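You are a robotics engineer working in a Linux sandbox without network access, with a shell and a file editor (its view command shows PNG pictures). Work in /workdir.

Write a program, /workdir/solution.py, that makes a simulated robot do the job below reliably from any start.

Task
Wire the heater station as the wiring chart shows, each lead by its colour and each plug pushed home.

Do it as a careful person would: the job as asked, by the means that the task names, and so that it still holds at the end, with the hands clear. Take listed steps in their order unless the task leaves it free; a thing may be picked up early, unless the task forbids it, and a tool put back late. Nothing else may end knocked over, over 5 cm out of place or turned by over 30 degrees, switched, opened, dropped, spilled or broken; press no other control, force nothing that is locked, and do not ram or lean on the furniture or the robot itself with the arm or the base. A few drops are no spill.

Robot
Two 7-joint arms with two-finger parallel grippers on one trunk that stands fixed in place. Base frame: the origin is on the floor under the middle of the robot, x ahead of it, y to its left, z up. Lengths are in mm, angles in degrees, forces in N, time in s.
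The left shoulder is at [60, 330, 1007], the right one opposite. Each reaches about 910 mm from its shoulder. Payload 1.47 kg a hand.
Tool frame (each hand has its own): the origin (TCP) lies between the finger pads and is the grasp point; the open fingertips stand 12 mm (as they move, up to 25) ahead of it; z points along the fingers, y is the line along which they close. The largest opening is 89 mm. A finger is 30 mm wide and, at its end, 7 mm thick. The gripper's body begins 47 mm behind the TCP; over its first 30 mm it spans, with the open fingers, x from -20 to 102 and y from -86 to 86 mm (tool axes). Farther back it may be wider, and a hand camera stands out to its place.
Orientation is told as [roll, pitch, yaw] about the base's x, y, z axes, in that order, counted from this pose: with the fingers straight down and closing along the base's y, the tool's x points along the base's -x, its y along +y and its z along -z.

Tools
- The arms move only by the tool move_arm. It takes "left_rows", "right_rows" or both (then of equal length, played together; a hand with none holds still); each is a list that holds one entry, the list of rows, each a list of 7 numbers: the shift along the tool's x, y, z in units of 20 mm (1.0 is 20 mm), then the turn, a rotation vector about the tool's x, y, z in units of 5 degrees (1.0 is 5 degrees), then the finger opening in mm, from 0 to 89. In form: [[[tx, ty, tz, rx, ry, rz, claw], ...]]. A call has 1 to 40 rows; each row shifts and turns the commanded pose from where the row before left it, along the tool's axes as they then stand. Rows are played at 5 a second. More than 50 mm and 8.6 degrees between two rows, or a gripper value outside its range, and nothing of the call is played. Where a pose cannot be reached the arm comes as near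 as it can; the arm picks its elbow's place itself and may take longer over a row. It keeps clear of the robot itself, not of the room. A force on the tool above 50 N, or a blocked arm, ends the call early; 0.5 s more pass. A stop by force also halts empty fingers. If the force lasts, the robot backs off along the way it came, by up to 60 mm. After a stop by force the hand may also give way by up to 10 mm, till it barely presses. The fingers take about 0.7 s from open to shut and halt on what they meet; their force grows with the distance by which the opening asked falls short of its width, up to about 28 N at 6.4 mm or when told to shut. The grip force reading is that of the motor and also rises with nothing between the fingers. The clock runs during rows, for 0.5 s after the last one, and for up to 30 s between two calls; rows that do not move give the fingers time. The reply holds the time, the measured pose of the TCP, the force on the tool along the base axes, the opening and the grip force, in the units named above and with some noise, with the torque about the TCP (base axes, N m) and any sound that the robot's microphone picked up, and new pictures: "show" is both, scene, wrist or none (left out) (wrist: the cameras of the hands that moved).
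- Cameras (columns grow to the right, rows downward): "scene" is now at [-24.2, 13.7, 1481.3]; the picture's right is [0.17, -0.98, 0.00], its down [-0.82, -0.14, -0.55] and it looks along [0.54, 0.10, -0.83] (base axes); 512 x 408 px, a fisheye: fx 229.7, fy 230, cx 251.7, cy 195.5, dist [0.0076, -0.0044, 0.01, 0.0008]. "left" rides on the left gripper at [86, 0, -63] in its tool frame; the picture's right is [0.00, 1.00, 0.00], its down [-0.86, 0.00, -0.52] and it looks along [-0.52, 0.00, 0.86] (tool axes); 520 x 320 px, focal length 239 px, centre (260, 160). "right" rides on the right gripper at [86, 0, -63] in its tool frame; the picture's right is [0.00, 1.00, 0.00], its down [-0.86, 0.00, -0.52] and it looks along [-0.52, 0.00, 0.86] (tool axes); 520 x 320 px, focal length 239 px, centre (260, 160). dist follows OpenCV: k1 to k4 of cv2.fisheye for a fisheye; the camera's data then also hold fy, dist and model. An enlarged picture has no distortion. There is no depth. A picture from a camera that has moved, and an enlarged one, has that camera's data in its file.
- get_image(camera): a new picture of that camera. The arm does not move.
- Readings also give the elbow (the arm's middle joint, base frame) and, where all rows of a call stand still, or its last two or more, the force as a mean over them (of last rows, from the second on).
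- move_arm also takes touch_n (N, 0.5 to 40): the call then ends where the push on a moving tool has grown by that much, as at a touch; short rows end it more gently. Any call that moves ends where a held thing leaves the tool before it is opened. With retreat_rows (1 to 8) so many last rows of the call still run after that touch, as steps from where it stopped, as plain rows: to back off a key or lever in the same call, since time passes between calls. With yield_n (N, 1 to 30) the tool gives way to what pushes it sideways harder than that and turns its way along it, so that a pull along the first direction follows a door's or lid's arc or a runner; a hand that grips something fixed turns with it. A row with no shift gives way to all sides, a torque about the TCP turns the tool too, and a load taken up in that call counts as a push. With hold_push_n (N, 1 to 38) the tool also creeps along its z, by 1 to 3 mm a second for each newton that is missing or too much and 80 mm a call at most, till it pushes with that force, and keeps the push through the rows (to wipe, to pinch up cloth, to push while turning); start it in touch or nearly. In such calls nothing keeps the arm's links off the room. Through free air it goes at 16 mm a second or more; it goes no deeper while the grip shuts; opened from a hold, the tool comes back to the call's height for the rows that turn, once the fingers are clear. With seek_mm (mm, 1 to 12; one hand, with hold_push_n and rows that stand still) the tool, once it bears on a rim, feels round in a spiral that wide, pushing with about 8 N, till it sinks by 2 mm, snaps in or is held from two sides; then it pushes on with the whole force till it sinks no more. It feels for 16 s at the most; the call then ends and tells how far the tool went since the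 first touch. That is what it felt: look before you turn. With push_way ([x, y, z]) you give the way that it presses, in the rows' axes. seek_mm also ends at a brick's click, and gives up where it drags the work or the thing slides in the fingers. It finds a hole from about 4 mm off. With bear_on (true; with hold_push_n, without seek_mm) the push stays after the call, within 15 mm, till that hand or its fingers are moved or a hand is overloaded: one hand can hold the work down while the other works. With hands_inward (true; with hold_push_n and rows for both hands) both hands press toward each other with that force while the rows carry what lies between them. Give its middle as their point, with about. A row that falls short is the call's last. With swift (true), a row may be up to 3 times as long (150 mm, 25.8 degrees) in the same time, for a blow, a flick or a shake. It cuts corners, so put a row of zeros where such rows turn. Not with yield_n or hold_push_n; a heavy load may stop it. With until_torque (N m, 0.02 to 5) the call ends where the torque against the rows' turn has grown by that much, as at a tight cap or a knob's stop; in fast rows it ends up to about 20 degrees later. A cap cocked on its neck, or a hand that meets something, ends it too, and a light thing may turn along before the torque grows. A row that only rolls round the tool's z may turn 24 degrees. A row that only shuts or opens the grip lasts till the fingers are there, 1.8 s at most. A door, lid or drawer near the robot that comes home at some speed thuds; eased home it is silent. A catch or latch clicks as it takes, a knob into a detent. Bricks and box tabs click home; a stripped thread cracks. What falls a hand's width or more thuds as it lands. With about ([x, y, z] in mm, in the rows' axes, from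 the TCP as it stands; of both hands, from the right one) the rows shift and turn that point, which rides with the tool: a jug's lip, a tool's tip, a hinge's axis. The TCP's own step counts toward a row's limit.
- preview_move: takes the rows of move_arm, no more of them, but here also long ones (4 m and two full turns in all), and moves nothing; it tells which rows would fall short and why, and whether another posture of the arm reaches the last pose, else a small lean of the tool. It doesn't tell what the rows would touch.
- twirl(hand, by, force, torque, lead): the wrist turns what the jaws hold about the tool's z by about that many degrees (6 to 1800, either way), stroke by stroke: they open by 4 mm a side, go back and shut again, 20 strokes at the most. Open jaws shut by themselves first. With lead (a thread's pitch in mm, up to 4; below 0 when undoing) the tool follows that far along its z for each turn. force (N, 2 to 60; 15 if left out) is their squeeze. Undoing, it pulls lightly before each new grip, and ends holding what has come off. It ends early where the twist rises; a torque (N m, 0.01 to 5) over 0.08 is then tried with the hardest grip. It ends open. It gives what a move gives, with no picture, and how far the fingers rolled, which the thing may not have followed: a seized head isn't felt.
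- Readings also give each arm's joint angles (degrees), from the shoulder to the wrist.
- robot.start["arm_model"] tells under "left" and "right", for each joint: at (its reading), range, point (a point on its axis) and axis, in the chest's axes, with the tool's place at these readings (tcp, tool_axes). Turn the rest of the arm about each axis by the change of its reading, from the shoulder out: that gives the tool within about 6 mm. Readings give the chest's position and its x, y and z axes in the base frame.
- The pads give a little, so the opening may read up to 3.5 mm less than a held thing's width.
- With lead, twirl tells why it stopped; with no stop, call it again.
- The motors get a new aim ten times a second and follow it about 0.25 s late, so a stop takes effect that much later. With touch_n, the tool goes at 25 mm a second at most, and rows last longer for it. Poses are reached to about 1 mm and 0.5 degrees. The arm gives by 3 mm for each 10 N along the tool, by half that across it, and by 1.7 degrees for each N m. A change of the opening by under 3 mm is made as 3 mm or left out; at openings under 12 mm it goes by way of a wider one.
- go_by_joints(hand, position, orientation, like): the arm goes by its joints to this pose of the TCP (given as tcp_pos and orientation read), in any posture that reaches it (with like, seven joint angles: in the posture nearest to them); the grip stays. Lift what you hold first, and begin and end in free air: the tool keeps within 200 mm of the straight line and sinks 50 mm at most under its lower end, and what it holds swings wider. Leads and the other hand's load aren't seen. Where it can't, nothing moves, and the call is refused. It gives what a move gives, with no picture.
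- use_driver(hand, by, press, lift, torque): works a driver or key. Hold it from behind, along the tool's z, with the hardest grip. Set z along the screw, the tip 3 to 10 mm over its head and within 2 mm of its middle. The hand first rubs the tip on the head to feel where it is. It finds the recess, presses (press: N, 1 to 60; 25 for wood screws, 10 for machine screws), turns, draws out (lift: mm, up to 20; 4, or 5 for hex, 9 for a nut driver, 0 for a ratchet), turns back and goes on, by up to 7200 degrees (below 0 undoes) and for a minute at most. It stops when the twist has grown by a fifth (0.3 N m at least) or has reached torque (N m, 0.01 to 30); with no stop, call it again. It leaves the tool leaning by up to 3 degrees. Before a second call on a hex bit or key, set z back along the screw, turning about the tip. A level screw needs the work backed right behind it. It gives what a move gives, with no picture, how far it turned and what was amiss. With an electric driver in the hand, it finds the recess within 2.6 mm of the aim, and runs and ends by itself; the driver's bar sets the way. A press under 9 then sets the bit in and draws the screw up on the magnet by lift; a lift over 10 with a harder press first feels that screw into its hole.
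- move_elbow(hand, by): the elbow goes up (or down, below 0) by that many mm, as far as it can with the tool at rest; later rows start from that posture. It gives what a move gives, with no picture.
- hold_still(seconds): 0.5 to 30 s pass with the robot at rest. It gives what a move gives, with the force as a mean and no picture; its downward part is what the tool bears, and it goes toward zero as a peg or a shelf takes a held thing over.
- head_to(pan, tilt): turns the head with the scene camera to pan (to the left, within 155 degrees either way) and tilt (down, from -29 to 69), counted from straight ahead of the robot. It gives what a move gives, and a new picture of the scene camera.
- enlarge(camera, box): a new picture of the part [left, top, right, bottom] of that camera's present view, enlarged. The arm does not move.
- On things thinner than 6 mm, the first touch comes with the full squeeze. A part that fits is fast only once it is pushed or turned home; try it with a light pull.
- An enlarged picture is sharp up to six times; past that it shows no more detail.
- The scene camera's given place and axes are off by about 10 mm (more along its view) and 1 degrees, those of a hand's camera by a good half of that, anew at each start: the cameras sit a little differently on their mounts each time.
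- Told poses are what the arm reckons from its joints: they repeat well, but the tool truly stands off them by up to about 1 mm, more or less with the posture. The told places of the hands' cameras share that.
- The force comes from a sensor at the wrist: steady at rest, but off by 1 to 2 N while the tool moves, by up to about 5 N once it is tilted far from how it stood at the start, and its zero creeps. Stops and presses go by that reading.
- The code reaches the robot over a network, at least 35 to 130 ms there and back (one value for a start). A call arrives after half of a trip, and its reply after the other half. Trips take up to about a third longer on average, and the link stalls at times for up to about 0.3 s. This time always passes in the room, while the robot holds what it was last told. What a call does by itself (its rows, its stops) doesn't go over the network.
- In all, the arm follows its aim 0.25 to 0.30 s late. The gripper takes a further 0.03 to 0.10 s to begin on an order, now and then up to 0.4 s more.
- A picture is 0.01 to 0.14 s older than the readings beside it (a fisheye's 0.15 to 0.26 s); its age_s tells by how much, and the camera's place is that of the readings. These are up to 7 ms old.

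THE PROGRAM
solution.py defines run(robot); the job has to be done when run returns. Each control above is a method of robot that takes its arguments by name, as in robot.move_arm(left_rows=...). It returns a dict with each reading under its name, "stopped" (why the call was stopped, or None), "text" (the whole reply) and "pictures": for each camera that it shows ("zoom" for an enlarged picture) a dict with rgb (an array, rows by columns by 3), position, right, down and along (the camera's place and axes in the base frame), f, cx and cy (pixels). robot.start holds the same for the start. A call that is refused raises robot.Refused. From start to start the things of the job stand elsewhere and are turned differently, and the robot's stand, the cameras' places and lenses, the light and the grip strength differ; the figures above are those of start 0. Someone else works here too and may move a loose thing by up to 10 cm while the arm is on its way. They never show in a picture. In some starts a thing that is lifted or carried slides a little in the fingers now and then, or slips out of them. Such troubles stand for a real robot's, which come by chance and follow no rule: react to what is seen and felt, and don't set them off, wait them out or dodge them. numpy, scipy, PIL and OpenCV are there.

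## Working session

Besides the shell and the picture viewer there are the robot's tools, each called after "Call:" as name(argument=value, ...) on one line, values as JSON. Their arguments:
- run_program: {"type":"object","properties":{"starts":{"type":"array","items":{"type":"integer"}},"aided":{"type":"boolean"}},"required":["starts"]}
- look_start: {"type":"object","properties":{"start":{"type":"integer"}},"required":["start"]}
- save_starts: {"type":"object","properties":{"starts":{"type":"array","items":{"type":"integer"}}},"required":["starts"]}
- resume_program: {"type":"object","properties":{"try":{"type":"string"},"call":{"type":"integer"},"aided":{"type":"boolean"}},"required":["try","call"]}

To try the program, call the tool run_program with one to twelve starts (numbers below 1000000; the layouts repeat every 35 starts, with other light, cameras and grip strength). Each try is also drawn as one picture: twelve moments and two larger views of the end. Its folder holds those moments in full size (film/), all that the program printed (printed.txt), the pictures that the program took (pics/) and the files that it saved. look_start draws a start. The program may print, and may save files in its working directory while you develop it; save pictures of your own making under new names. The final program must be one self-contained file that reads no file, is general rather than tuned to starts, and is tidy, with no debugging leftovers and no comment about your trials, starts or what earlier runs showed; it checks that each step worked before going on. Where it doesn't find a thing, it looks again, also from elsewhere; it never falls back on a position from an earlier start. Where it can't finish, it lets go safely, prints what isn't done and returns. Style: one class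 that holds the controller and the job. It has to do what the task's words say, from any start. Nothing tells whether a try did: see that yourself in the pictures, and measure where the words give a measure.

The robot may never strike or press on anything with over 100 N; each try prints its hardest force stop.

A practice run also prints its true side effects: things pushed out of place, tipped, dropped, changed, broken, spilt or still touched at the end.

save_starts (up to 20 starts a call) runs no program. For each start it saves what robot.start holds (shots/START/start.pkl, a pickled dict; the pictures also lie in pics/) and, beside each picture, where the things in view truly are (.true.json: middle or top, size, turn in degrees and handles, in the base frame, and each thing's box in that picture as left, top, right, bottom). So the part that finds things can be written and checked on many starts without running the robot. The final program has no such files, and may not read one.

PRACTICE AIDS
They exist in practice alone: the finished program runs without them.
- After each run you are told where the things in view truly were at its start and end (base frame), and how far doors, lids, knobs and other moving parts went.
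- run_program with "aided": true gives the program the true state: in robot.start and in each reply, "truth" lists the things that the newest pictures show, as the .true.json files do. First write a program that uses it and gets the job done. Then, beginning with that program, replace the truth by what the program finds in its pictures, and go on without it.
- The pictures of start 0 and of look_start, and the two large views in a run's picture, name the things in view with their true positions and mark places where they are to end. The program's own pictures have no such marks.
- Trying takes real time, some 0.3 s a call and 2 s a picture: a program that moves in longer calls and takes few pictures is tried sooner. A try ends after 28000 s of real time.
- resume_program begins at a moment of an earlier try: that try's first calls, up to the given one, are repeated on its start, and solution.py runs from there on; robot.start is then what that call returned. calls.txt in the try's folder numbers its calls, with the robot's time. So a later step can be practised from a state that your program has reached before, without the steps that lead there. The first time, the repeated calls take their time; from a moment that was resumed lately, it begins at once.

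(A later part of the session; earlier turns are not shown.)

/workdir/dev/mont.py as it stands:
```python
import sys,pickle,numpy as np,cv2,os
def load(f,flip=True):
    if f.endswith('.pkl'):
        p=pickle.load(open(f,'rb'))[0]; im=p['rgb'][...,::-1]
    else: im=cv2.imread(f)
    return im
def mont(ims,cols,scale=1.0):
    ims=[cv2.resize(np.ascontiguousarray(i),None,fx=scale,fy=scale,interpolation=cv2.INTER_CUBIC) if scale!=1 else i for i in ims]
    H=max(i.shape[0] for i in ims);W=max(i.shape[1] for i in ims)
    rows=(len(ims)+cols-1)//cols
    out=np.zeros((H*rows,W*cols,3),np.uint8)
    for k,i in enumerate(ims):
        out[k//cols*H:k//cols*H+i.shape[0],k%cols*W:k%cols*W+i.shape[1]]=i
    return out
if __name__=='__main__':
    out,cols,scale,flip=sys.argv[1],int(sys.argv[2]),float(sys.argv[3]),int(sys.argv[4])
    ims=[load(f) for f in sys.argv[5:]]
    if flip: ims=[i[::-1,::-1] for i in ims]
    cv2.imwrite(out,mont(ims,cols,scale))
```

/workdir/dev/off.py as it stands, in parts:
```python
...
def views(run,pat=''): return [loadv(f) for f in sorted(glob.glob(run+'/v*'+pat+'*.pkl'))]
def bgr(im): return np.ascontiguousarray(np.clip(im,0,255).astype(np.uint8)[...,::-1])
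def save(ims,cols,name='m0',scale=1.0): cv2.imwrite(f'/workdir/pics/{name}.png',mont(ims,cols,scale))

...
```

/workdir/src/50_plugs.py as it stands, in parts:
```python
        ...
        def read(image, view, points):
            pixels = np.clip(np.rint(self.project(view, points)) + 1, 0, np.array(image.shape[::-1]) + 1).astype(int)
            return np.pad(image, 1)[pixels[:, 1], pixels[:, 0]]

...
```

```bash
cd /workdir; cat src/50_plugs.py
```

```text
    # ------------------------------------------------------------------ leads and plugs

    @staticmethod
    def ramp(values, low, high):
        return np.clip((values - low) / (high - low), 0.0, 1.0)

    def lead_mask(self, view, colour):
        """How much each pixel of a view looks like a lead of this colour, from 0 to 1."""
        if colour not in view:
            rgb = cv2.GaussianBlur(view["rgb"], (0, 0), 0.6 if view["f"] < 700 else 1.2)
            strength = np.ptp(rgb, axis=2) / (rgb.max(2) + 25.0)
            hues, full = LEADS[colour][:2]
            if hues:
                off = np.abs((cv2.cvtColor(rgb, cv2.COLOR_RGB2HSV)[..., 0] - np.mean(hues) + 180) % 360 - 180)
                mask = self.ramp(strength, 0.25 * full, full) * self.ramp(off - np.ptp(hues) / 2, 3.0, -3.0)
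            else:
                logs = np.log(rgb + 10.0)
                warmth = cv2.GaussianBlur(np.clip(logs[..., 0] - logs[..., 2], -0.1, 0.1), (0, 0), 0.8)
                light = logs.mean(2) + 2.0 * warmth
                width = int(24.0 * view["f"] / view["range"]) | 1
                floored = np.maximum(cv2.blur(light, (5, 5)), np.log(0.75 * self.grey_of(view).mean() + 10.0) - 0.1)
                ground = cv2.morphologyEx(floored, cv2.MORPH_OPEN, np.ones((width, width), np.uint8))
                mask = self.ramp(light - ground, 0.1, 0.42) * self.ramp(cv2.dilate(strength, np.ones((3, 3))), 0.27, 0.19)
            view[colour] = mask.astype(np.float32)
        return view[colour]

    def pale_things(self, view):
        """The pixels that the chart, the jar warmer and the probe's head take up."""
        signs = np.array(list(itertools.product((-1, 1), repeat=3)))
        case, post = DEVICES["jar warmer"][2], DEVICES["heat probe"][3]
        blocks = [self.chart[0] + (signs * (self.chart[2] + 4)) @ self.chart[1].T]
        for device, middle, half in (("jar warmer", (*case[:2], -19), (case[2] + 3, case[3] + 3, 22)),
                                     ("heat probe", (*post[:2], post[3] - 8), (post[2], post[2], 11))):
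            blocks.append(self.middle_of(device) + (middle + signs * half) @ self.facing[device].T)
        taken = np.zeros(view["rgb"].shape[:2], np.uint8)
        for corners in blocks:
            pixels = np.clip(self.project(view, corners), -20000, 20000).astype(np.int32)
            cv2.fillConvexPoly(taken, cv2.convexHull(pixels), 1)
        return taken > 0

    def lead_pixels(self, view, colour):
        pixels = self.lead_mask(view, colour) > 0.5
        return (pixels if LEADS[colour][0] else pixels & ~self.pale_things(view)).astype(np.uint8)

    @staticmethod
    def sample(image, pixels):
        return ndimage.map_coordinates(image, np.moveaxis(pixels[..., ::-1], -1, 0), order=1, prefilter=False)

    def look_round(self, hand, point, height=None):
        """Views of a point from several sides: whole pictures, or enlarged to span a height."""
        stands = [((-30, 170, 300), 180), ((20, -130, 310), 180), ((-170, -110, 270), None), ((-210, 60, 250), None)]
        views = []
        for offset, bearing in stands[:0:-1] if height else stands:
            for pull in (0.0, 60.0, 120.0):
                eye = np.array([*point[:2], self.level - CASE_HEIGHT]) + np.multiply(offset, (1, SIDE[hand], 1))
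                eye[:2] += pull * self.unit(SHOULDER[hand][:2] - eye[:2])
                if self.look_from(hand, eye, point, bearing):
                    views.append(self.close_up(hand, point, height) if height else self.photo(hand))
                    views[-1]["range"] = np.linalg.norm(point - eye)
                    break
        return views

    @staticmethod
    def long_pieces(cloud):
        """The points of a cloud that hang together over a good length, or make up most of it."""
        cells = ((cloud - cloud.min(0)) // 6).astype(int)
        filled = np.zeros(cells.max(0) + 1, bool)
        filled[tuple(cells.T)] = True
        labels = ndimage.label(filled, np.ones((3, 3, 3)))[0]
        lengths = [6 * np.linalg.norm([span.stop - span.start for span in box]) for box in ndimage.find_objects(labels)]
        piece = labels[tuple(cells.T)] - 1
        sizes = np.bincount(piece)
        return cloud[((np.array(lengths) > 75) & (sizes > 60) | (sizes > 0.25 * max(sizes.max(), 400)))[piece]]

    def trace_leads(self, views, around):
        """Note where the leads run: the places that show a lead's colour in at least three views."""
        low = np.array([around[0] - 180, around[1] - 270, self.level - CASE_HEIGHT + 2])
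        high = low + [390.0, 540.0, 220.0]
        grid = np.mgrid[tuple(slice(start, end, 3.0) for start, end in zip(low, high))].reshape(3, -1).T

        def read(image, view, points):
            pixels = np.clip(np.rint(self.project(view, points)) + 1, 0, np.array(image.shape[::-1]) + 1).astype(int)
            return np.pad(image, 1)[pixels[:, 1], pixels[:, 0]]

        marks = np.zeros((0, len(grid)), np.uint8)
        for view in views:
            bits = sum(cv2.dilate(self.lead_pixels(view, colour), np.ones((3, 3), np.uint8)) << bit
                       for bit, colour in enumerate(LEADS))
            marks = np.vstack([marks, read(bits, view, grid)])
            likely = np.count_nonzero(marks, axis=0) + len(views) - len(marks) >= 3
            grid, marks = grid[likely], marks[:, likely]
        above = np.minimum(self.to_solids(grid, board=False), self.to_chart(grid) - 25)
        for bit, colour in enumerate(LEADS):
            if list(self.filled.values()).count(colour) == 2:
                continue
            old = self.cords.get(colour, np.zeros((0, 3)))
            shown = sum(read(np.ones(view["rgb"].shape[:2], np.uint8), view, old) for view in views)
            new = grid[(above > (4 if LEADS[colour][0] else 10)) & (((marks >> bit) & 1).sum(0) >= 3)]
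            new = self.long_pieces(new) if len(new) else new
            self.cords[colour] = np.vstack([old[np.any((old < low) | (old > high), axis=1) | (shown < len(views))], new])

    def arch(self, colour, ends):
        """Points along the bow that a lead's cord makes between its two seated plugs."""
        first, last = (self.sockets[name] + SLEEVE_END * UP for name in ends)
        share = np.linspace(0, 1, 80)[:, None]
        bows = [first + (3 - 2 * share) * share ** 2 * (last - first) + 4 * share * (1 - share) * height * UP
                for height in range(10, 160, 5)]
        return min(bows, key=lambda bow: abs(np.linalg.norm(np.diff(bow, axis=0), axis=1).sum() + 20 - LEADS[colour][3]))

    def thick_spots(self, views, colour):
        """Places where a lead is as thick as a plug, the thickest first."""
        cloud = self.cords[colour]
        if len(cloud) == 0:
            return []
        radii = []
        for view in views:
            inside = cv2.distanceTransform(self.lead_pixels(view, colour), cv2.DIST_L2, 5)
            depth = (cloud - self.camera(view)[0]) @ self.camera(view)[1][:, 2]
            radii.append(np.minimum(self.sample(inside, self.project(view, cloud)) * depth / view["f"], 7.5))
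        radius = np.sort(radii, 0)[-3:].mean(0) * 0.7 + np.mean(radii, 0) * 0.3
        spots = []
        while radius.max() > 3.6 and len(spots) < 6:
            spots.append(cloud[radius.argmax()])
            radius[np.linalg.norm(cloud - spots[-1], axis=1) < 22] = 0
        return spots

    def plug_axes(self, pin):
        """Axes of a plug whose pin points a given way, with one face as nearly up as can be."""
        across = self.unit(np.cross(UP + [1e-3, 0, 0], pin))
        return np.column_stack([pin, across, np.cross(pin, across)])

    def rough_plugs(self, views, colour, spot):
        """The few ways in which a plug about a thick spot best fills the lead's colour."""
        turns = np.arange(400) + 0.5
        rise, bearing = 1 - turns / 200, turns * 2.399963
        pins = np.column_stack([np.sqrt(1 - rise ** 2) * np.cos(bearing), np.sqrt(1 - rise ** 2) * np.sin(bearing), rise])
        pins, fronts = np.tile(pins, (3, 1)), np.vstack([spot + reach * pins for reach in (7.0, 12.0, 17.0)])
        probes = np.array([(x, y, 1.0) for x in (-3, -9, -15, -21) for y in (-4.5, 0, 4.5)]
                          + [(x, 0, 2.0) for x in (-27, -31, -35, -39)]
                          + [(x, y, -0.8) for x in (-3, -9, -15, -21) for y in (-11, 11)]
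                          + [(x, y, -1.0) for x in (-31, -36) for y in (-6, 6)]
                          + [(x, y, -1.5) for x in (6, 10) for y in (-4, 4)])
        scores = 0.0
        for view in views:
            sideways = self.unit(np.cross(pins, spot - self.camera(view)[0]))
            points = fronts[:, None] + probes[:, :1] * pins[:, None] + probes[:, 1:2] * sideways[:, None]
            scores = scores + self.sample(self.lead_mask(view, colour), self.project(view, points)) @ probes[:, 2]
        guesses = []
        for _ in range(3):
            best = scores.argmax()
            guesses.append((fronts[best], self.plug_axes(pins[best])))
            scores[pins @ pins[best] > 0.85] = -np.inf
        return guesses

    def outline(self, view, plug):
        """Points of a plug's outline as a view sees it, and the outward normals there."""
        eye = self.camera(view)[0]
        inner = PLUG_HALF - PLUG_ROUNDING
        corners = np.array(list(itertools.product((PLUG_ROUNDING - PLUG_LENGTH, -PLUG_ROUNDING), (-inner, inner), (-inner, inner))))
        balls, ways = [], []
        for first, second in itertools.combinations(corners, 2):
            if np.count_nonzero(first - second) == 1:
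                shares = np.linspace(0, 1, 10 if first[0] != second[0] else 5)
                balls += [(*(first + share * (second - first)), PLUG_ROUNDING) for share in shares]
                ways += [second - first] * len(shares)
        of_body = len(balls)
        balls += [(x, 0, 0, np.interp(-x, (PLUG_LENGTH, SLEEVE_END), (SLEEVE_FOOT, SLEEVE_RIM))) for x in (-27.5, -29.5, -31.5, -33.5)]
        ways += [(1.0, 0.0, 0.0)] * 4
        balls, ways, corners = np.array(balls), self.unit(np.array(ways) @ plug[1].T), plug[0] + corners @ plug[1].T
        centres = plug[0] + balls[:, :3] @ plug[1].T
        normals = np.cross(ways, self.unit(centres - eye))
        sideways_on = np.tile(np.linalg.norm(normals, axis=1) > 0.3, 2)
        normals, body = self.unit(np.vstack([normals, -normals])), np.tile(np.arange(len(balls)) < of_body, 2)
        centres = np.vstack([centres, centres])
        points = centres + np.tile(balls[:, 3:], (2, 1)) * normals
        bounding = body & ((normals @ (corners - eye).T).max(1) < 0.02)
        beside_body = ((points - eye) @ normals[bounding].T).max(1) > PLUG_ROUNDING + 1.0
        keep = (bounding | (~body & beside_body)) & sideways_on
        return points[keep], normals[keep]

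    def edge_shifts(self, view, colour, points, normals, reach):
        """How far out along each normal the lead's colour ends, and how clearly."""
        shifts = np.arange(-reach - 1.5, reach + 1.51, 0.1)
        profile = self.sample(self.lead_mask(view, colour), self.project(view, points[:, None] + shifts[:, None] * normals[:, None]))
        blur = max(0.3, 0.7 * np.linalg.norm(points[0] - self.camera(view)[0]) / view["f"])
        fall = -ndimage.gaussian_filter1d(profile, blur * 10, axis=1, order=1, mode="nearest")[:, 15:-15] * blur * 35
        best = (fall * (1 - 0.3 * (shifts[15:-15] / reach) ** 2)).argmax(1)
        within = (best > 0) & (best < fall.shape[1] - 1)
        return shifts[15:-15][best], self.ramp(fall[np.arange(len(best)), best], 0.15, 0.5) * within

    def fit_plug(self, views, colour, plug, doubt=(30, 30, 30, 60, 60, 60), reaches=(5, 4, 3, 2.5, 2, 1.5, 1.5, 1.2)):
        """Fit a plug's outline to the views.  Gives the pose and the share of the outline that fits.

        doubt says how far the given pose may be off, along and about the plug's own axes."""
        start, slides = plug, np.zeros((len(views), 3))
        firmness = 1 / np.concatenate([doubt[:3], np.radians(doubt[3:]), np.full(slides.size, 0.6 if len(views) > 1 else 1e-3)])
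        for reach in reaches:
            centre = plug[0] + plug[1] @ PLUG_MIDDLE
            so_far = np.concatenate([(centre - start[0]) @ start[1] - PLUG_MIDDLE,
                                     Rotation.from_matrix(start[1].T @ plug[1]).as_rotvec(), slides.ravel()])
            terms, wanted, fits = [np.diag(firmness)], [-so_far * firmness], []
            for index, view in enumerate(views):
                points, normals = self.outline(view, plug)
                shifts, clearness = self.edge_shifts(view, colour, points + slides[index], normals, reach)
                weights = np.sqrt(clearness) / np.hypot(1.0, shifts / (0.35 * reach)) / 0.6
                term = np.zeros((len(points), len(firmness)))
                term[:, :3], term[:, 3:6] = normals @ start[1], np.cross(points - centre, normals) @ plug[1]
                term[:, 6 + 3 * index:9 + 3 * index] = normals
                terms.append(term * weights[:, None])
                wanted.append(shifts * weights)
                fits.append(np.mean(clearness * np.exp(-(shifts / 0.9) ** 2)))
            change = np.linalg.lstsq(np.vstack(terms), np.concatenate(wanted), rcond=None)[0]
            axes = plug[1] @ Rotation.from_rotvec(change[3:6]).as_matrix()
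            plug = (centre + start[1] @ change[:3] - axes @ PLUG_MIDDLE, axes)
            slides += change[6:].reshape(-1, 3)
        return plug, float(np.mean(sorted(fits)[-3:]))

    def best_plug(self, views, colour, spot):
        fits = [self.fit_plug(views, colour, (place, axes @ self.turn("x", roll)))
                for place, axes in self.rough_plugs(views, colour, spot) for roll in (0, 45)]
        return max(fits, key=lambda fit: fit[1])
```

```bash
cd /workdir; cat src/60_plan.py
```

```text
    # ------------------------------------------------------------------ planning

    def grip(self, lean, depth, roll=0.0):
        """The tool's pose in a plug's frame: leaning toward the cord, the fingers short of the pin's face."""
        sine, cosine = np.sin(np.radians(lean)), np.cos(np.radians(lean))
        place = np.array([-3.0 - FINGER_TIP * sine - FINGER_HALF * cosine, 0.0, FINGER_TIP * cosine + FINGER_HALF * sine - depth])
        axes = np.array([[-cosine, 0.0, sine], [0.0, 1.0, 0.0], [-sine, 0.0, -cosine]])
        return self.compose((np.zeros(3), self.turn("x", roll)), (place, axes))

    @staticmethod
    def backed(pose, distance):
        return pose[0] - distance * pose[1][:, 2], pose[1]

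    def deepest_grip(self, plug, lean, roll):
        """The grip that covers most of the plug's sides while the fingers stay off what it lies on."""
        depths = np.arange(11.0, 2.4, -0.5)
        poses = [self.compose(plug, self.grip(lean, depth, roll)) for depth in depths]
        free = self.hand_room(poses, OPEN_TO_TAKE, self.to_solids) > 1.2
        return (self.grip(lean, depths[free.argmax()], roll), depths[free.argmax()]) if free.any() else (None, 0.0)

    def grasps(self, colour, plug):
        """Ways to take a plug, as (cost, lean, roll, grip): the best two for each lean."""
        centre, cord = plug[0] + plug[1] @ PLUG_MIDDLE, self.cords[colour]
        others = self.to_cords(but=colour)
        own = self.to_cloud(cord[np.linalg.norm(cord - centre, axis=1) > 45])
        between = np.array([(x, y, z) for x in (-12, 0, 12) for y in (-11, 11) for z in (8, 15, 22)])
        options = []
        for lean in (18.0, 24.0, 30.0, 36.0):
            found = []
            for roll in np.degrees(np.arctan2(-plug[1][2, 1], plug[1][2, 2])) + np.arange(-60.0, 61.0, 7.5):
                grip, depth = self.deepest_grip(plug, lean, roll)
                if grip is None:
                    continue
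                pose = self.compose(plug, grip)
                poses = [self.backed(pose, back) for back in (0, 20, 45)]
                solid = self.crowding(poses, OPEN_TO_TAKE, self.to_solids).max()
                if solid > 0.8 or pose[1][2, 2] > -0.45:
                    continue
                covered = min(depth + 3.0, 11.0) / np.tan(np.radians(lean))
                cost = 3 * solid + 1.2 * min(self.crowding(poses, OPEN_TO_TAKE, others).max(), 1.3) \
                    + 0.8 * self.crowding(poses, OPEN_TO_TAKE, own).max() \
                    + 3.0 * (others(pose[0] + between @ pose[1].T).min() < 3) \
                    + (((roll + 45) % 90 - 45) / 25) ** 2 + max(0.0, 22 - covered) / 10 + 1.5 * (1 + pose[1][2, 2])
                found.append((cost, lean, roll, grip))
            options += sorted(found, key=lambda option: option[0])[:2]
        return options

    def seated(self, socket, heading, held, height=0.0):
        """The tool's pose that holds a plug upright over a socket; held is the plug's pose in the tool."""
        pin = held[1][:, 0]
        ahead = self.unit(UP - pin * pin[2])
        way = self.turn("z", heading)[:, 0]
        axes = np.column_stack([-UP, way, np.cross(-UP, way)]) @ np.column_stack([pin, ahead, np.cross(pin, ahead)]).T
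        return self.sockets[socket] + height * UP - axes @ held[0], axes

    def landing_cost(self, colour, free, socket):
        """How awkwardly the free plug of a lead will lie once the other one is in this socket."""
        offset = (free[0] - self.sockets[socket]) * [1, 1, 0]
        span, distance = LEADS[colour][3] - 50.0, np.linalg.norm(offset)
        place = free[0] - offset * max(0.0, 1 - span / distance)
        camera = 0.4 * place + 0.6 * self.sockets[socket] + 90 * UP
        return (max(0.0, 70 - self.to_solids(place, board=False)) / 25) ** 2 + max(0.0, span - 30 - distance) / 30 \
            + 1.5 * (1 - self.unit(offset) @ free[1][:, 0]) + (90 - self.to_cords(but=colour)(camera)) / 20

    def seat_costs(self, colour, socket, headings, held, other_end):
        poses = [self.seated(socket, heading, held) for heading in headings]
        others = self.to_cords(but=colour)
        ways = [poses, [self.backed(pose, 25) for pose in poses], [self.backed(pose, 50) for pose in poses]]
        solid = np.max([self.crowding(way, OPEN_TO_LEAVE, self.to_solids) for way in ways], 0)
        soft = np.max([self.crowding(way, OPEN_TO_LEAVE, others) for way in ways], 0)
        bearing = np.degrees(np.arctan2(*(other_end - self.sockets[socket])[1::-1]))
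        apart = np.abs((headings - bearing) % 360 - 180)
        return np.where(solid > 0.8, np.inf, 3 * solid + soft + (np.maximum(0, 90 - apart) / 45) ** 2 + (headings / 70) ** 2)

    def steepened(self, axes, slope):
        """Tool axes tipped about the fingers' closing line till the fingers slope down at least so much."""
        return axes @ self.turn("y", min(0.0, np.degrees(np.arctan2(-axes[2, 2], axes[2, 0])) - slope))

    def sight_pose(self, plan, held, stand=SIGHT):
        """Where the hand waits before a socket, on the side that its cord comes from."""
        back, aside, height = stand
        socket, way = self.sockets[plan["socket"]], self.turn("z", plan["heading"])
        side = np.sign((plan["other end"] - socket) @ way[:, 1])
        axes = self.steepened(self.seated(plan["socket"], plan["heading"], held)[1], 40.0)
        return socket + way @ [-back, side * aside, height] - axes @ held[0], axes

    def leaving(self, pose):
        """The poses by which the open hand draws back along its fingers, then rises clear of the cords."""
        place, axes = self.backed(pose, 45)
        rise = UP * max(0.0, self.level + 170 - place[2])
        return [(place, axes), (place - 35.0 * axes[:, 2] * [1, 1, 0] + rise, self.steepened(axes, 55.0))]

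    def carry_way(self, plan, held, start, swerve, height):
        """Tool poses that take the held plug from where it lies to before its socket."""
        first, last = self.compose(start, held), self.compose(self.sight_pose(plan, held), held)
        line = (last[0] - first[0]) * [1, 1, 0]
        aloft = np.array([*first[0][:2], self.level + height])
        spin = Rotation.from_matrix(last[1] @ first[1].T).as_rotvec()
        stations = [(first[0] + 35 * UP, 0.0), (aloft + 0.1 * line, 0.3),
                    (aloft + 0.55 * line + swerve * self.unit(np.cross(UP, line)), 0.85),
                    (aloft + line - 20 * self.turn("z", plan["heading"])[:, 0], 1.0), (last[0], 1.0)]
        return [self.compose((place, Rotation.from_rotvec(share * spin).as_matrix() @ first[1]), self.invert(held))
                for place, share in stations]

    def best_carry(self, plan, held, start):
        """The way with most room for the hand that neither strains the cord nor drags it round things."""
        colour, anchor = plan["colour"], plan["other end"]
        others = self.to_cords(but=colour)
        options = []
        for swerve, height in itertools.product((0, 50, -50, 100, -100), (45, 75, 110, 150)):
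            way = self.carry_way(plan, held, start, swerve, height)
            poses = [pose for before, after in zip(way, way[1:]) for pose in self.steps(before, after, 25, 15)]
            tips = np.array([self.compose(pose, held)[0] for pose in poses])
            solid = max(self.crowding(poses, 14.0, self.to_solids).max(), 1.5 - self.to_solids(tips).min() / 20)
            cost = 6 * solid + self.crowding(poses, 14.0, others).max() + self.crowding(poses, 14.0, others).mean() \
                + abs(swerve) / 150 + height / 150
            if plan["anchored"]:
                def to_anchor(points):
                    return self.to_post(points, anchor, 12.0, 110.0)
                stretch = np.linalg.norm(tips - anchor, axis=1)
                cost += 1.5 * self.crowding(poses, 14.0, to_anchor).max() + max(0.0, 45 - to_anchor(tips).min()) / 30 \
                    + max(0.0, stretch.max() - max(LEADS[colour][3] - 45, stretch[0] + 5)) / 8
            if solid < 0.9:
                options.append((cost, way))
        return min(options, key=lambda option: option[0])[1] if options else None

    def whole_way(self, plan, held, start):
        """The tool's poses from the grasp to the hand's leaving the seated plug."""
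        carry = self.best_carry(plan, held, start)
        home = self.seated(plan["socket"], plan["heading"], held)
        return carry and [start, *carry, (home[0] + 32 * UP, home[1]), home, *self.leaving(home)]

    def start_postures(self, hand, ways):
        """For each way (as many poses each) a posture from which the arm can follow it, or None."""
        places, axes = (np.array([[pose[part] for pose in way] for way in ways]) for part in (0, 1))
        first, fine = self.solve(hand, places[:, 0], axes[:, 0], self.seed_postures(hand, places[:, 0], axes[:, 0]), 30)
        joints = first
        for index in range(1, places.shape[1]):
            joints, arrived = self.solve(hand, places[:, index], axes[:, index], joints, 8)
            fine &= arrived & (self.arm_room(hand, joints) > 5)
        return [posture if good else None for posture, good in zip(first, fine)]

    def arm_cost(self, hand, plug, socket, heading):
        """How far an arm has to reach across, and how tightly it has to fold before the socket."""
        wrist = self.sockets[socket] - 280 * self.turn("z", heading)[:, 0] + 110 * UP
        folded = max(0.0, 400 - np.linalg.norm(wrist - SHOULDER[hand]))
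        return max(0.0, 60 - SIDE[hand] * (plug[0][1] + self.sockets[socket][1]) / 2) / 120 + (folded / 80) ** 2

    def plans(self, colour, plugs, sockets, anchor):
        """Ways to bring one of the plugs into one of the sockets, the most promising first."""
        headings, options = np.arange(-90.0, 91.0, 10.0), []
        usual = self.invert(self.grip(24.0, 9.0))
        anyway = {socket: min(3.0, self.seat_costs(colour, socket, headings, usual, self.sockets[socket] + [100, 0, 0]).min())
                  for socket in sockets}
        for plug in plugs:
            free = next((other for other in plugs if other is not plug), None)
            landing = {socket: self.landing_cost(colour, free, socket) if free else 0.0 for socket in sockets}
            for cost, lean, roll, grip in self.grasps(colour, plug):
                for socket in sockets:
                    other_end = self.sockets[anchor] if anchor else free[0] if free else plug[0] - 250 * plug[1][:, 0]
                    costs = cost + self.seat_costs(colour, socket, headings, self.invert(grip), other_end)
                    costs += landing[socket] - anyway[socket] + 0.5 * self.failures * self.dice.random()
                    for hand, (heading, total) in itertools.product(HANDS, zip(headings, costs)):
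                        total += self.arm_cost(hand, plug, socket, heading)
                        options.append({"cost": total, "colour": colour, "hand": hand,
                                        "plug": plug, "lean": lean, "roll": roll, "grip": grip, "socket": socket,
                                        "heading": heading, "other end": other_end, "anchored": bool(anchor)})
        options = sorted((plan for plan in options if np.isfinite(plan["cost"])), key=lambda plan: plan["cost"])
        for first in range(0, len(options), 60):
            batch = options[first:first + 60]
            for hand in HANDS:
                own, ways = [plan for plan in batch if plan["hand"] == hand], []
                for plan in own:
                    start, held = self.compose(plan["plug"], plan["grip"]), self.invert(plan["grip"])
                    ways.append([self.backed(start, 45), start, *self.carry_way(plan, held, start, 0, 75),
                                 self.seated(plan["socket"], plan["heading"], held)])
                for plan, posture in zip(own, self.start_postures(hand, ways) if own else []):
                    plan["posture"] = posture
            yield from (plan for plan in batch if plan["posture"] is not None)
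```

```bash
cd /workdir; cat src/70_job.py
```

```text
    # ------------------------------------------------------------------ one plug

    def hand_for(self, point):
        """The hand that is to look at a point, with the other one out of its way."""
        if SIDE[self.busy] * point[1] < -50:
            self.busy = HANDS[1 - HANDS.index(self.busy)]
        self.make_way(self.busy)
        if self.claw[self.busy] < 80:
            self.set_fingers(self.busy, 89)
        return self.busy

    def find_plugs(self, colour, count, aim):
        """Look for the loose plugs of a lead, from other places too if they are not all seen."""
        front = self.middle_of("controller") + [-110, 0, 10 - CASE_HEIGHT]
        aims, tried, plugs = [aim] + [front + [ahead, aside, 0] for ahead in (0, 110) for aside in (0, 220, -220)], [], []
        seated = [self.sockets[name] for name in self.filled]
        while aims and len(plugs) < count:
            aim = aims.pop(0)
            if any(np.linalg.norm(aim - other) < 45 for other in tried):
                continue
            tried.append(aim)
            views = self.look_round(self.hand_for(aim), aim)
            if len(views) < 3:
                continue
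            self.trace_leads(views, aim)
            fits = [self.best_plug(views, colour, spot) for spot in self.thick_spots(views, colour)]
            for plug, share in sorted(fits, key=lambda fit: -fit[1]):
                middle = plug[0] + plug[1] @ PLUG_MIDDLE
                if share > 0.5 and all(np.linalg.norm(middle - socket - 13 * UP) > 13 for socket in seated) \
                        and all(np.linalg.norm(plug[0] - other[0]) > 26 for other in plugs):
                    plugs.append(plug)
            if len(self.cords[colour]) > 50 and len(tried) < 3:
                aims.insert(0, np.array([*np.median(self.cords[colour], 0)[:2], front[2]]))
        return plugs[:count]

    def look_closer(self, colour, plug):
        """A plug's pose from enlarged views, or None if it isn't there."""
        middle = plug[0] + plug[1] @ PLUG_MIDDLE
        views = self.look_round(self.hand_for(middle), middle, 85)
        if len(views) < 2:
            return plug
        fits = [self.fit_plug(views, colour, (plug[0], plug[1] @ self.turn("x", roll))) for roll in (0, 30, 60)]
        closer, share = max(fits + [self.best_plug(views, colour, middle)], key=lambda fit: fit[1])
        return closer if share > 0.45 else None

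    def approach(self, colour, sockets, anchor, aim):
        """Find a loose plug, plan its way and bring a hand over it.  Gives the plan, or None."""
        plugs = self.find_plugs(colour, len(sockets), aim)
        plan = next(self.plans(colour, plugs, sockets, anchor), None)
        closer = plan and self.look_closer(colour, plan["plug"])
        if closer is None:
            return None
        plugs = [closer if plug is plan["plug"] else plug for plug in plugs]
        plans = (plan for plan in self.plans(colour, plugs, sockets, anchor) if plan["plug"] is closer)
        for plan in itertools.islice(plans, 16):
            hand, start = plan["hand"], self.compose(closer, plan["grip"])
            way = self.whole_way(plan, self.invert(plan["grip"]), start)
            if way and self.make_way(hand):
                self.busy = hand
                if self.claw[hand] != OPEN_TO_TAKE:
                    self.set_fingers(hand, OPEN_TO_TAKE)
                if self.travel(hand, self.backed(start, 45), plan["posture"]) and self.in_reach(hand, *way):
                    return plan
        return None

    def sight_plug(self, hand, colour, plug):
        """Refit a plug's pose to an enlarged view from where the hand stands."""
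        middle = plug[0] + plug[1] @ PLUG_MIDDLE
        view = self.close_up(hand, middle, 50)
        view["range"] = np.linalg.norm(middle - self.camera(view)[0])
        return self.fit_plug([view], colour, plug, (1.2, 1.2, 0.7, 8, 2, 4), (4, 3, 2.5, 2, 1.5, 1.2, 1.0, 0.8, 0.8))

    def holding(self, hand):
        return 10.5 < self.state[hand + "_finger_gap"] < 18.5

    def take(self, plan):
        """Check that the plug still lies there and grip it.  Gives its pose in the tool, or None."""
        hand = plan["hand"]
        plug, share = self.sight_plug(hand, plan["colour"], plan["plug"])
        twist = np.degrees(Rotation.from_matrix(plan["plug"][1].T @ plug[1]).as_rotvec()[0])
        grip = max((self.deepest_grip(plug, plan["lean"], plan["roll"] - back) for back in (0.0, twist)),
                   key=lambda option: option[1])[0]
        if share < 0.3 or grip is None:
            return None
        grasp = self.compose(plug, grip)
        if not self.move(hand, self.backed(grasp, 20), step=10, touch_n=5):
            return None
        self.move(hand, grasp, step=3, touch_n=4)
        if np.linalg.norm(self.pose(hand)[0] - grasp[0]) > 2.5:
            return None
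        held = self.compose(self.invert(self.pose(hand)), plug)
        self.set_fingers(hand, 0)
        pin = self.unit(held[1][:, 0] * [1, 0, 1])
        square = np.column_stack([pin, [0, 1, 0], np.cross(pin, [0, 1, 0])])
        return (held[0] * [1, 0, 1], square) if self.holding(hand) else None

    def sight_socket(self, plan, held):
        """Find the socket afresh with the camera that also sees the held plug."""
        hand, name = plan["hand"], plan["socket"]
        for back, aside, height in (SIGHT, (48, -28, 38), (66, 40, 45), (66, -40, 45), (70, 0, 35)):
            pose = self.sight_pose(plan, held, (back, aside, height))
            if self.crowding([pose], 14.0, self.to_solids)[0] > 0.8 or not self.move(hand, pose, step=10, touch_n=6):
                continue
            view = self.close_up(hand, self.sockets[name], 70)
            for socket in self.find_sockets(view, self.sockets[name], 24, 24, step=0.25):
                if np.linalg.norm(socket["place"] - self.sockets[name]) < 12:
                    self.sockets[name] = socket["place"]
                    return True
        return False

    def sight_held(self, hand, held):
        """The upright plug's pose in the fingers, by the rim and the foot of its sleeve and its front edge."""
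        tool, middle = self.pose(hand), held[0] + held[1] @ PLUG_MIDDLE
        view = self.close_up(hand, tool[0] + tool[1] @ middle, 50)
        logs = cv2.GaussianBlur(np.log(view["rgb"] + 20.0), (0, 0), 1.0)
        eye = self.compose(self.invert(tool), self.camera(view))
        shifts = np.array([self.unit(np.cross([0, 1, 0], middle - eye[0])), [0, 1, 0]])
        along = np.linspace(-1, 1, 11)
        rim, foot = (np.column_stack([0 * along, np.sin(span * along), np.cos(span * along)]) for span in (0.9, 1.7))
        front = np.tile([0.6, 0.0, 0.8], (len(along), 1))
        edge = [-PLUG_ROUNDING, 0, PLUG_HALF - PLUG_ROUNDING] + np.outer(along, [0, 3.5, 0]) + PLUG_ROUNDING * front
        marks = np.vstack([[-SLEEVE_END, 0, 0] + SLEEVE_RIM * rim, [-PLUG_LENGTH, 0, 0] + SLEEVE_FOOT * foot, edge])
        across = 0.3 * np.vstack([rim, foot, front])
        best = np.zeros(3)
        for spans, steps in (((6, 1.5, 16), (0.25, 0.5, 1.0)), ((0.3, 0.5, 1.2), (0.05, 0.1, 0.2))):
            trials = best + np.mgrid[tuple(slice(-span, span + 1e-6, step) for span, step in zip(spans, steps))].reshape(3, -1).T
            axes = self.turn("y", trials[:, 2:]) @ held[1]
            places = middle + trials[:, :2] @ shifts - axes @ PLUG_MIDDLE
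            outer, inner = (self.project(view, places[:, None] + points @ axes.transpose(0, 2, 1), eye)
                            for points in (marks + across, marks - across))
            rise = np.stack([self.sample(plane, outer) - self.sample(plane, inner) for plane in cv2.split(logs)], -1)
            rise = rise.reshape(len(trials), 3, len(along), 3) / 0.25
            shade = np.tanh(rise.mean(3)).mean(2)
            scores = shade[:, 1] - shade[:, 0] + np.tanh(np.linalg.norm(rise[:, 2].mean(1), axis=1))
            index = (scores - 0.05 * np.linalg.norm(trials / [2, 1, 5], axis=1)).argmax()
            best = trials[index]
        return ((places[index], axes[index]) if scores[index] > 1.5 else held), scores[index]

    def height_of(self, plan, held):
        """How far the held plug's face stands above its socket."""
        return self.compose(self.pose(plan["hand"]), held)[0][2] - self.sockets[plan["socket"]][2]

    def feel_in(self, hand):
        """Feel round for the hole from its rim, and press."""
        self.note(self.robot.move_arm(**{hand + "_rows": [self.rows(hand, [self.aim[hand]] * 5)]}, hold_push_n=26,
                                      seek_mm=4, push_way=(-UP @ self.pose(hand)[1]).tolist()))
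        self.aim[hand] = self.pose(hand)

    def force(self, hand):
        return np.array(self.state[hand + "_wrist_force"], float)

    def press(self, plan, held, rest):
        """Press down step by step, giving way sideways, till the plug snaps home or will not go on."""
        hand, pin = plan["hand"], LEADS[plan["colour"]][2]
        for _ in range(30):
            push = self.force(hand) - rest
            if "snap" in self.heard or push[2] > (14 if self.height_of(plan, held) > pin - 4 else 33):
                return
            place, axes = self.aim[hand]
            self.move(hand, (place + [*np.clip(0.25 * push[:2], -1, 1), -2.0], axes))

    def push_home(self, plan, held):
        """Push the held plug straight into its socket; True once it has latched."""
        hand, pin, offset = plan["hand"], LEADS[plan["colour"]][2], np.zeros(3)

        def at(height):
            place, axes = self.seated(plan["socket"], plan["heading"], held, height)
            return place + offset, axes

        if not self.move(hand, at(pin + 22), at(pin + 12), step=5, touch_n=6):
            return False
        held = self.sight_held(hand, held)[0]
        if self.crowding([at(1.0)], 14.0, self.to_solids)[0] > 1 or not self.move(hand, at(pin + 4), step=3, touch_n=5):
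            return False
        offset = np.clip(self.aim[hand][0] - self.pose(hand)[0], -2, 2)
        self.heard = ""
        self.move(hand, at(pin + 2))
        rest = self.force(hand)
        self.press(plan, held, rest)
        if "snap" not in self.heard and self.height_of(plan, held) > pin - 4:
            self.feel_in(hand)
            self.press(plan, held, rest)
        self.move(hand, self.pose(hand))
        return "snap" in self.heard and self.height_of(plan, held) < 4

    def withdraw(self, hand, opening):
        """Let go and leave."""
        self.set_fingers(hand, opening)
        back, aloft = self.leaving(self.aim[hand])
        if not self.move(hand, back, step=10, touch_n=6):
            self.move(hand, back, step=10, touch_n=6)
        self.move(hand, aloft, touch_n=6)

    def put_back(self, hand, way):
        """Take the held plug back along the way that it came, unless it is stuck where it is."""
        place, axes = self.pose(hand)
        rest = self.force(hand)
        if not self.move(hand, (place + 20 * UP, axes), step=1.5, touch_n=4) or self.force(hand)[2] < rest[2] - 3:
            self.move(hand, (place, axes), step=1.5, touch_n=9)
            return
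        poses = [pose for before, after in zip(way, way[1:]) for pose in self.steps(before, after, 15, 4)]
        nearest = np.argmin([np.linalg.norm(pose[0] - place) + self.angle_between(pose[1], axes) for pose in poses])
        self.move(hand, *poses[nearest::-1], (way[0][0] + 3 * UP, way[0][1]), touch_n=7)

    def plug_in(self, plan):
        """Take a plug, carry it to its socket, push it home and let go; True if it is in."""
        hand = plan["hand"]
        held = self.take(plan)
        start = self.aim[hand]
        carry = held and self.best_carry(plan, held, start)
        if carry:
            carried = self.move(hand, carry[0], step=5, touch_n=8) and self.move(hand, *carry[1:], step=15, turn_step=4, touch_n=7)
            if carried and self.holding(hand):
                self.sockets_moved = not self.sight_socket(plan, held)
                if not self.sockets_moved and self.holding(hand) and self.push_home(plan, held):
                    self.withdraw(hand, OPEN_TO_LEAVE)
                    return True
            if self.holding(hand):
                self.put_back(hand, [start, *carry])
        self.withdraw(hand, OPEN_TO_TAKE)
        return False

    # ------------------------------------------------------------------ the job

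    def wire(self, colour, ends):
        """Seat both plugs of a lead, with some tries to spare."""
        known = self.cords.get(colour, ())
        middle = np.median(known, 0) + [40, 0, 0] if len(known) > 200 else np.mean([self.sockets[name] for name in ends], 0) - [110, 0, 0]
        self.failures = 0
        while self.failures < 5:
            sockets = [name for name in ends if name not in self.filled]
            if not sockets:
                self.cords[colour] = self.arch(colour, ends)
                return
            aim = np.array([*middle[:2], self.level - CASE_HEIGHT + 15])
            plan = self.approach(colour, sockets, next((name for name in ends if name in self.filled), None), aim)
            if plan and self.plug_in(plan):
                self.filled[plan["socket"]], self.cords[colour] = colour, np.zeros((0, 3))
                socket = self.sockets[plan["socket"]]
                middle = socket + 130 * self.unit((plan["other end"] - socket) * [1, 1, 0])
            else:
                self.failures += 1
                self.park(self.busy)
            if self.sockets_moved:
                self.inspect()
```

```bash
cd /workdir; cat dev/hook.py dev/off.py dev/e8.py dev/sub.py; ls runs/018_start15
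```

```text
import pickle, time
np.set_printoptions(precision=1, suppress=True, linewidth=200)
LOG = open('log.txt', 'w'); T0 = time.time()
def log(*a): print(*a, file=LOG, flush=True)
def desc(plug):
    a = plug[1][:, 0]; c = plug[0] + plug[1] @ PLUG_MIDDLE
    roll = np.degrees(np.arctan2(plug[1][2, 1], plug[1][2, 2])); roll = (roll + 45) % 90 - 45
    return 'c%s yaw %.0f pitch %.1f roll %.0f' % (c, np.degrees(np.arctan2(a[1], a[0])), np.degrees(np.arcsin(-a[2])), roll)
def dheld(h):
    a = h[1][:, 0]; r = np.degrees(np.arctan2(h[1][1, 2], h[1][1, 1]))
    return 'p%s lean %.1f skew %.1f roll %.0f' % (h[0], np.degrees(np.arctan2(a[2], -a[0])), np.degrees(np.arcsin(a[1])), (r + 45) % 90 - 45)
KEEP = ('mount_error', 'tint', 'level', 'sockets', 'facing', 'chart', 'filled', 'cords', 'aim', 'claw', 'mount', 'wiring', 'busy')
def resumed(robot, old, snap):
    first = pickle.load(open(old + '/start.pkl', 'rb')); spy = Spy(robot); now = spy.start; spy.start = first; w = Dev(spy); w.state = now
    w.__dict__.update(pickle.load(open(old + '/' + snap, 'rb'))); w.aim = {h: w.pose(h) for h in HANDS}
    pickle.dump(first, open('start.pkl', 'wb')); return w
class Dev(Wiring):
    n = 0
    tag = ''
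    def snap(self, name):
        pickle.dump({k: getattr(self, k) for k in KEEP if hasattr(self, k)}, open('w%03d_%s.pkl' % (self.robot.calls, name), 'wb'))
    def L(self, *a): log('[c%d v%d t%.0f r%.0f]' % (self.robot.calls, Dev.n, self.state['clock'], time.time() - T0), *a)
    def tr(self, colour, plug=None):
        T = [t for t in (self.robot.last_truth or []) if t['name'] == colour + ' plug']
        if not T: return ''
        if plug is None: return ' TRUTH ' + str([(t['centre'], t['tilt']) for t in T])
        c = plug[0] - (9.6 if colour == 'green' else 11.6) * plug[1][:, 0]
        t = min(T, key=lambda t: np.linalg.norm(c - t['centre']))
        return ' ERR %s tilt %.0f/%s' % (c - t['centre'], np.degrees(np.arccos(abs(plug[1][2, 0]))), t['tilt'])
    def as_view(self, hand, picture):
        v = super().as_view(hand, picture)
        d = dict(v); d['rgb'] = np.asarray(picture['rgb'], np.uint8); d['tint'] = self.tint.get(hand, 1); d['truth'] = self.robot.last_truth
        pickle.dump(d, open('v%03d_%s.pkl' % (Dev.n, self.tag), 'wb')); v['n'] = Dev.n; Dev.n += 1
        return v
    def survey(self):
        self.tag = 'survey'; r = super().survey(); self.L('survey', r, '%.1f' % self.level, self.mount_error, {k: np.round(v * 100) for k, v in self.tint.items()}); return r
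    def approach(self, colour, sockets, *a):
        self.snap(colour); self.L('=== approach', colour, sockets, *a); return super().approach(colour, sockets, *a)
    def plug_in(self, plan):
        pickle.dump(plan, open('p%03d.pkl' % self.robot.calls, 'wb')); self.snap('plan'); return super().plug_in(plan)
    def inspect(self):
        self.tag = 'inspect'; old = dict(self.sockets); super().inspect(); self.L('inspect', len(self.filled), {k: self.sockets[k] - old[k] for k in old if np.any(self.sockets[k] != old[k])})
    def feel_in(self, hand):
        super().feel_in(hand); self.L('  seek', [l[-60:] for l in self.state['text'].splitlines() if 'since' in l], (self.state['stopped'] or '')[30:70])
    def force(self, hand):
        f = super().force(hand); self.trace = getattr(self, 'trace', []) + ['%.1f:%.0f/%.0f' % (self.height_of(*self.cur) if hasattr(self, 'cur') else 0, f[2], np.hypot(*f[:2]))]; return f
    def press(self, plan, held, rest):
        self.cur = (plan, held); super().press(plan, held, rest)
    def find_plugs(self, colour, count, aim):
        self.tag = 'wide' + colour; self.fits = []; r = super().find_plugs(colour, count, aim)
        self.L('found', ['%.2f' % f for f in self.fits], [desc(p) + self.tr(colour, p) for p in r], {k[0]: len(v) for k, v in self.cords.items()}); self.snap('found'); return r
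    def best_plug(self, *a):
        r = super().best_plug(*a); getattr(self, 'fits', []).append(r[1]); return r
    def look_closer(self, colour, plug):
        self.tag = 'zoom' + colour; self.fits = []; r = super().look_closer(colour, plug); self.L('closer', r and desc(r) + self.tr(colour, r), '%.2f' % self.fits[-1] if self.fits else ''); return r
    def sight_plug(self, hand, colour, plug):
        r = super().sight_plug(hand, colour, plug); pickle.dump((plug, r, colour), open('f%03d.pkl' % (Dev.n - 1), 'wb'))
        self.L('  pre-grasp', '%.2f' % r[1], desc(r[0]), self.tr(colour, r[0]))
        return r
    def take(self, plan):
        self.tag = 'pre' + plan['colour']; self.L('take', {k: (round(float(v), 2) if isinstance(v, float) else v) for k, v in plan.items() if k in ('cost', 'hand', 'lean', 'roll', 'socket', 'heading')}, desc(plan['plug']))
        r = super().take(plan); self.L('  taken', r and dheld(r), 'gap', self.state[plan['hand'] + '_finger_gap']); return r
    def sight_held(self, hand, held):
        colour = self.tag[4:]; self.tag = 'held' + colour; r = super().sight_held(hand, held); pickle.dump((held, r, colour), open('f%03d.pkl' % (Dev.n - 1), 'wb'))
        self.L('  held', '%.2f' % r[1], dheld(r[0]), 'gap', self.state[hand + '_finger_gap'], self.tr(colour, self.compose(self.pose(hand), r[0]))); return r
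    def sight_socket(self, plan, held):
        self.tag = 'sock' + plan['colour']; old = self.sockets[plan['socket']].copy(); r = super().sight_socket(plan, held); self.L('  socket', r, self.sockets[plan['socket']] - old); return r
    def push_home(self, plan, held):
        self.cur = (plan, held); self.trace = []; r = super().push_home(plan, held); log('      trace', ' '.join(self.trace[1:])); h = plan['hand']
        self.L('  PUSH', r, 'h %.1f' % self.height_of(plan, held), self.heard, 'F', self.state[h + '_wrist_force'], self.tr(plan['colour'])); return r
    def move(self, hand, *w, **k):
        r = super().move(hand, *w, **k)
        if not r and not (k.get('step') == 1.0): self.L('    move stop', self.tag, k, 'left %.1f' % np.linalg.norm(self.pose(hand)[0] - w[-1][0]), 'F', self.state[hand + '_wrist_force'], (self.state['stopped'] or 'SHORT ' + self.state['text'][:100])[:90])
        return r
    def travel(self, hand, pose, joints=None):
        r = super().travel(hand, pose, joints)
        if not r and joints is not None: self.L('    travel failed', hand, pose[0])
        return r
class Spy:
    def __init__(s, robot, old=None):
        s._r = robot; s.start = robot.start
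        if old: s.start = {**pickle.load(open(old + '/start.pkl', 'rb')), **{k: v for k, v in robot.start.items() if k not in ('pictures', 'arm_model')}}
        s.old = old; s.Refused = robot.Refused; s.last_truth = robot.start.get('truth'); s.calls = 0
    def __getattr__(s, k):
        f = getattr(s._r, k)
        def g(**kw):
            s.calls += 1
            try: r = f(**kw)
            except s.Refused as e:
                log('   REFUSED', s.calls, k, str(e)[:200]); raise
            for h in HANDS:
                e = r.get(h + '_elbow')
                if e and e[2] < 1000 and k in ('move_arm', 'go_by_joints') and (h + '_rows' in kw or kw.get('hand') == h): log('       low elbow', s.calls, k, h, e, r[h + '_joint angles'])
            if r.get('truth'): s.last_truth = r['truth']
            if r.get('stopped') and 'measured' not in r['stopped'] and 'line' not in r['stopped']: log('   STOP', r['stopped'])
            if k == 'move_arm' and not r.get('stopped') and 'short' in r['text']: log('   TEXT', [l for l in r['text'].splitlines() if 'short' in l])
            if k == 'preview_move' and 'every row' not in r['text']: log('   preview', r['text'][:250].replace('\n', ' '))
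            for line in r['text'].splitlines():
                if line.startswith('heard'): log('      ', s.calls, line)
            return r
        return g
import glob,pickle,sys,os,time
sys.path.insert(0,'/workdir/dev')
from mont import mont
exec(''.join(open(f).read() for f in sorted(glob.glob('/workdir/src/*.py'))))
np.set_printoptions(precision=1, suppress=True, linewidth=200)
def loadv(f):
    v=pickle.load(open(f,'rb')); v['rgb']=(v['rgb']/v.get('tint',1)).astype(np.float32); v['file']=f; return v
def mk(run):
    class R: start=pickle.load(open(run+'/start.pkl','rb'))
    return Wiring(R)
def views(run,pat=''): return [loadv(f) for f in sorted(glob.glob(run+'/v*'+pat+'*.pkl'))]
def bgr(im): return np.ascontiguousarray(np.clip(im,0,255).astype(np.uint8)[...,::-1])
def save(ims,cols,name='m0',scale=1.0): cv2.imwrite(f'/workdir/pics/{name}.png',mont(ims,cols,scale))

def world(run):
    w=mk(run); w.__dict__.update(pickle.load(open(run+'/world.pkl','rb'))); return w
def overlay(w,v,plug,size=130,span=70,mask=None):
    c=plug[0]-12*plug[1][:,0]; u=w.project(v,c); k=size/(span*v['f']/np.linalg.norm(c-w.camera(v)[0]))
    M=np.array([[k,0,size/2-k*u[0]],[0,k,size/2-k*u[1]]])
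    src=bgr(v['rgb']) if mask is None else cv2.cvtColor((w.lead_mask(v,mask)*255).astype(np.uint8),cv2.COLOR_GRAY2BGR)
    im=cv2.warpAffine(src,M,(size,size),flags=cv2.INTER_CUBIC)
    for q in w.project(v,np.vstack([w.outline(v,plug)[0],plug[0]+10*plug[1][:,0]])):
        cv2.circle(im,tuple(np.rint((M@[*q,1])*8).astype(int)),5,(255,0,255),-1,cv2.LINE_AA,3)
    return im
def desc(plug):
    a=plug[1][:,0]; c=plug[0]-12*a
    roll=np.degrees(np.arctan2(plug[1][2,1],plug[1][2,2])); roll=(roll+45)%90-45
    return 'c %s yaw %.1f pitch %.1f roll %.0f'%(c,np.degrees(np.arctan2(a[1],a[0])),np.degrees(np.arcsin(-a[2])),roll)
COL={'red':(0,0,255),'white':(255,255,255),'green':(0,200,0),'yellow':(0,220,255),'blue':(255,120,0)}
def cloudpic(w,k=0.9):
    c=w.middle_of('controller'); top=np.full((int(400*k),int(760*k),3),60,np.uint8); front=np.full((int(240*k),int(760*k),3),40,np.uint8)
    def P(p): return np.column_stack([(c[1]+380-p[:,1])*k,(c[0]+160-p[:,0])*k,(w.level+195-p[:,2])*k]).astype(int)
    for col,cl in w.cords.items():
        for u,v,z in P(cl): cv2.circle(top,(u,v),1,COL[col],-1); cv2.circle(front,(u,z),1,COL[col],-1)
    for u,v,z in P(np.array(list(w.sockets.values()))): cv2.circle(top,(u,v),3,(255,0,255),1); cv2.circle(front,(u,z),3,(255,0,255),1)
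    return np.vstack([top,front])
def wat(run,call=10**6):
    w=mk(run); f=[f for f in sorted(glob.glob(run+'/w[0-9]*.pkl')) if int(os.path.basename(f)[1:4])<=call][-1]; w.__dict__.update(pickle.load(open(f,'rb'))); return w
def fitof(v): return pickle.load(open(os.path.dirname(v['file'])+'/f'+os.path.basename(v['file'])[1:4]+'.pkl','rb'))

def run(robot):
    old='/workdir/runs/014_start0'
    w=resumed(robot,old,'w040_plan.pkl'); plan=pickle.load(open(old+'/p040.pkl','rb')); h=plan['hand']; w.claw[h]=0.0
    held=pickle.load(open(old+'/f021.pkl','rb'))[0]; w.tag='sockred'
    w.sockets[plan['socket']]=w.compose(w.pose(h),held)[0]-22*UP+ERR
    w.push_home(plan,held); w.photo(h); w.L(w.tr('red'))
    print(open('log.txt').read())
ERR=np.array([-2.2,0.5,0.])
def sub(f,*pairs):
    f='/workdir/'+f; s=open(f).read()
    for a,b in pairs:
        assert s.count(a)==1,(f,a,s.count(a)); s=s.replace(a,b)
    open(f,'w').write(s)
def between(f,a,b,new):
    f='/workdir/'+f; s=open(f).read(); i=s.index(a); j=s.index(b,i) if b else len(s)
    open(f,'w').write(s[:i]+new+s[j:])
calls.txt
film
film.png
log.txt
pics
printed.txt
solution.py
start.pkl
v000_survey.pkl
v001_survey.pkl
v002_survey.pkl
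v003_survey.pkl
v004_survey.pkl
v005_survey.pkl
v006_survey.pkl
v007_survey.pkl
v008_survey.pkl
v009_survey.pkl
v010_survey.pkl
v011_survey.pkl
v012_survey.pkl
v013_survey.pkl
v014_survey.pkl
v015_survey.pkl
v016_survey.pkl
v017_survey.pkl
v018_chart.pkl
v019_chart.pkl
v020_chart.pkl
v021_chart.pkl
w030_s.pkl
```

```bash
cd /workdir; cat > /tmp/a.py <<'E'
exec(open('/workdir/dev/off.py').read())
ims=[]
for s in (15,30,8):
    for v in views(f'runs/018_start{s}','chart'): ims.append(cv2.resize(bgr(v['rgb']),(400,246),interpolation=cv2.INTER_AREA)); print(v['rgb'].shape,round(v['f']),end='; ')
save(ims,4)
E
python3 /tmp/a.py
```

```text
(320, 520, 3) 470; (320, 520, 3) 453; (320, 520, 3) 471; (320, 520, 3) 454; (320, 520, 3) 471; (320, 520, 3) 454; (320, 520, 3) 470; (320, 520, 3) 453; (320, 520, 3) 471; (320, 520, 3) 453; (320, 520, 3) 470; (320, 520, 3) 453; 
```

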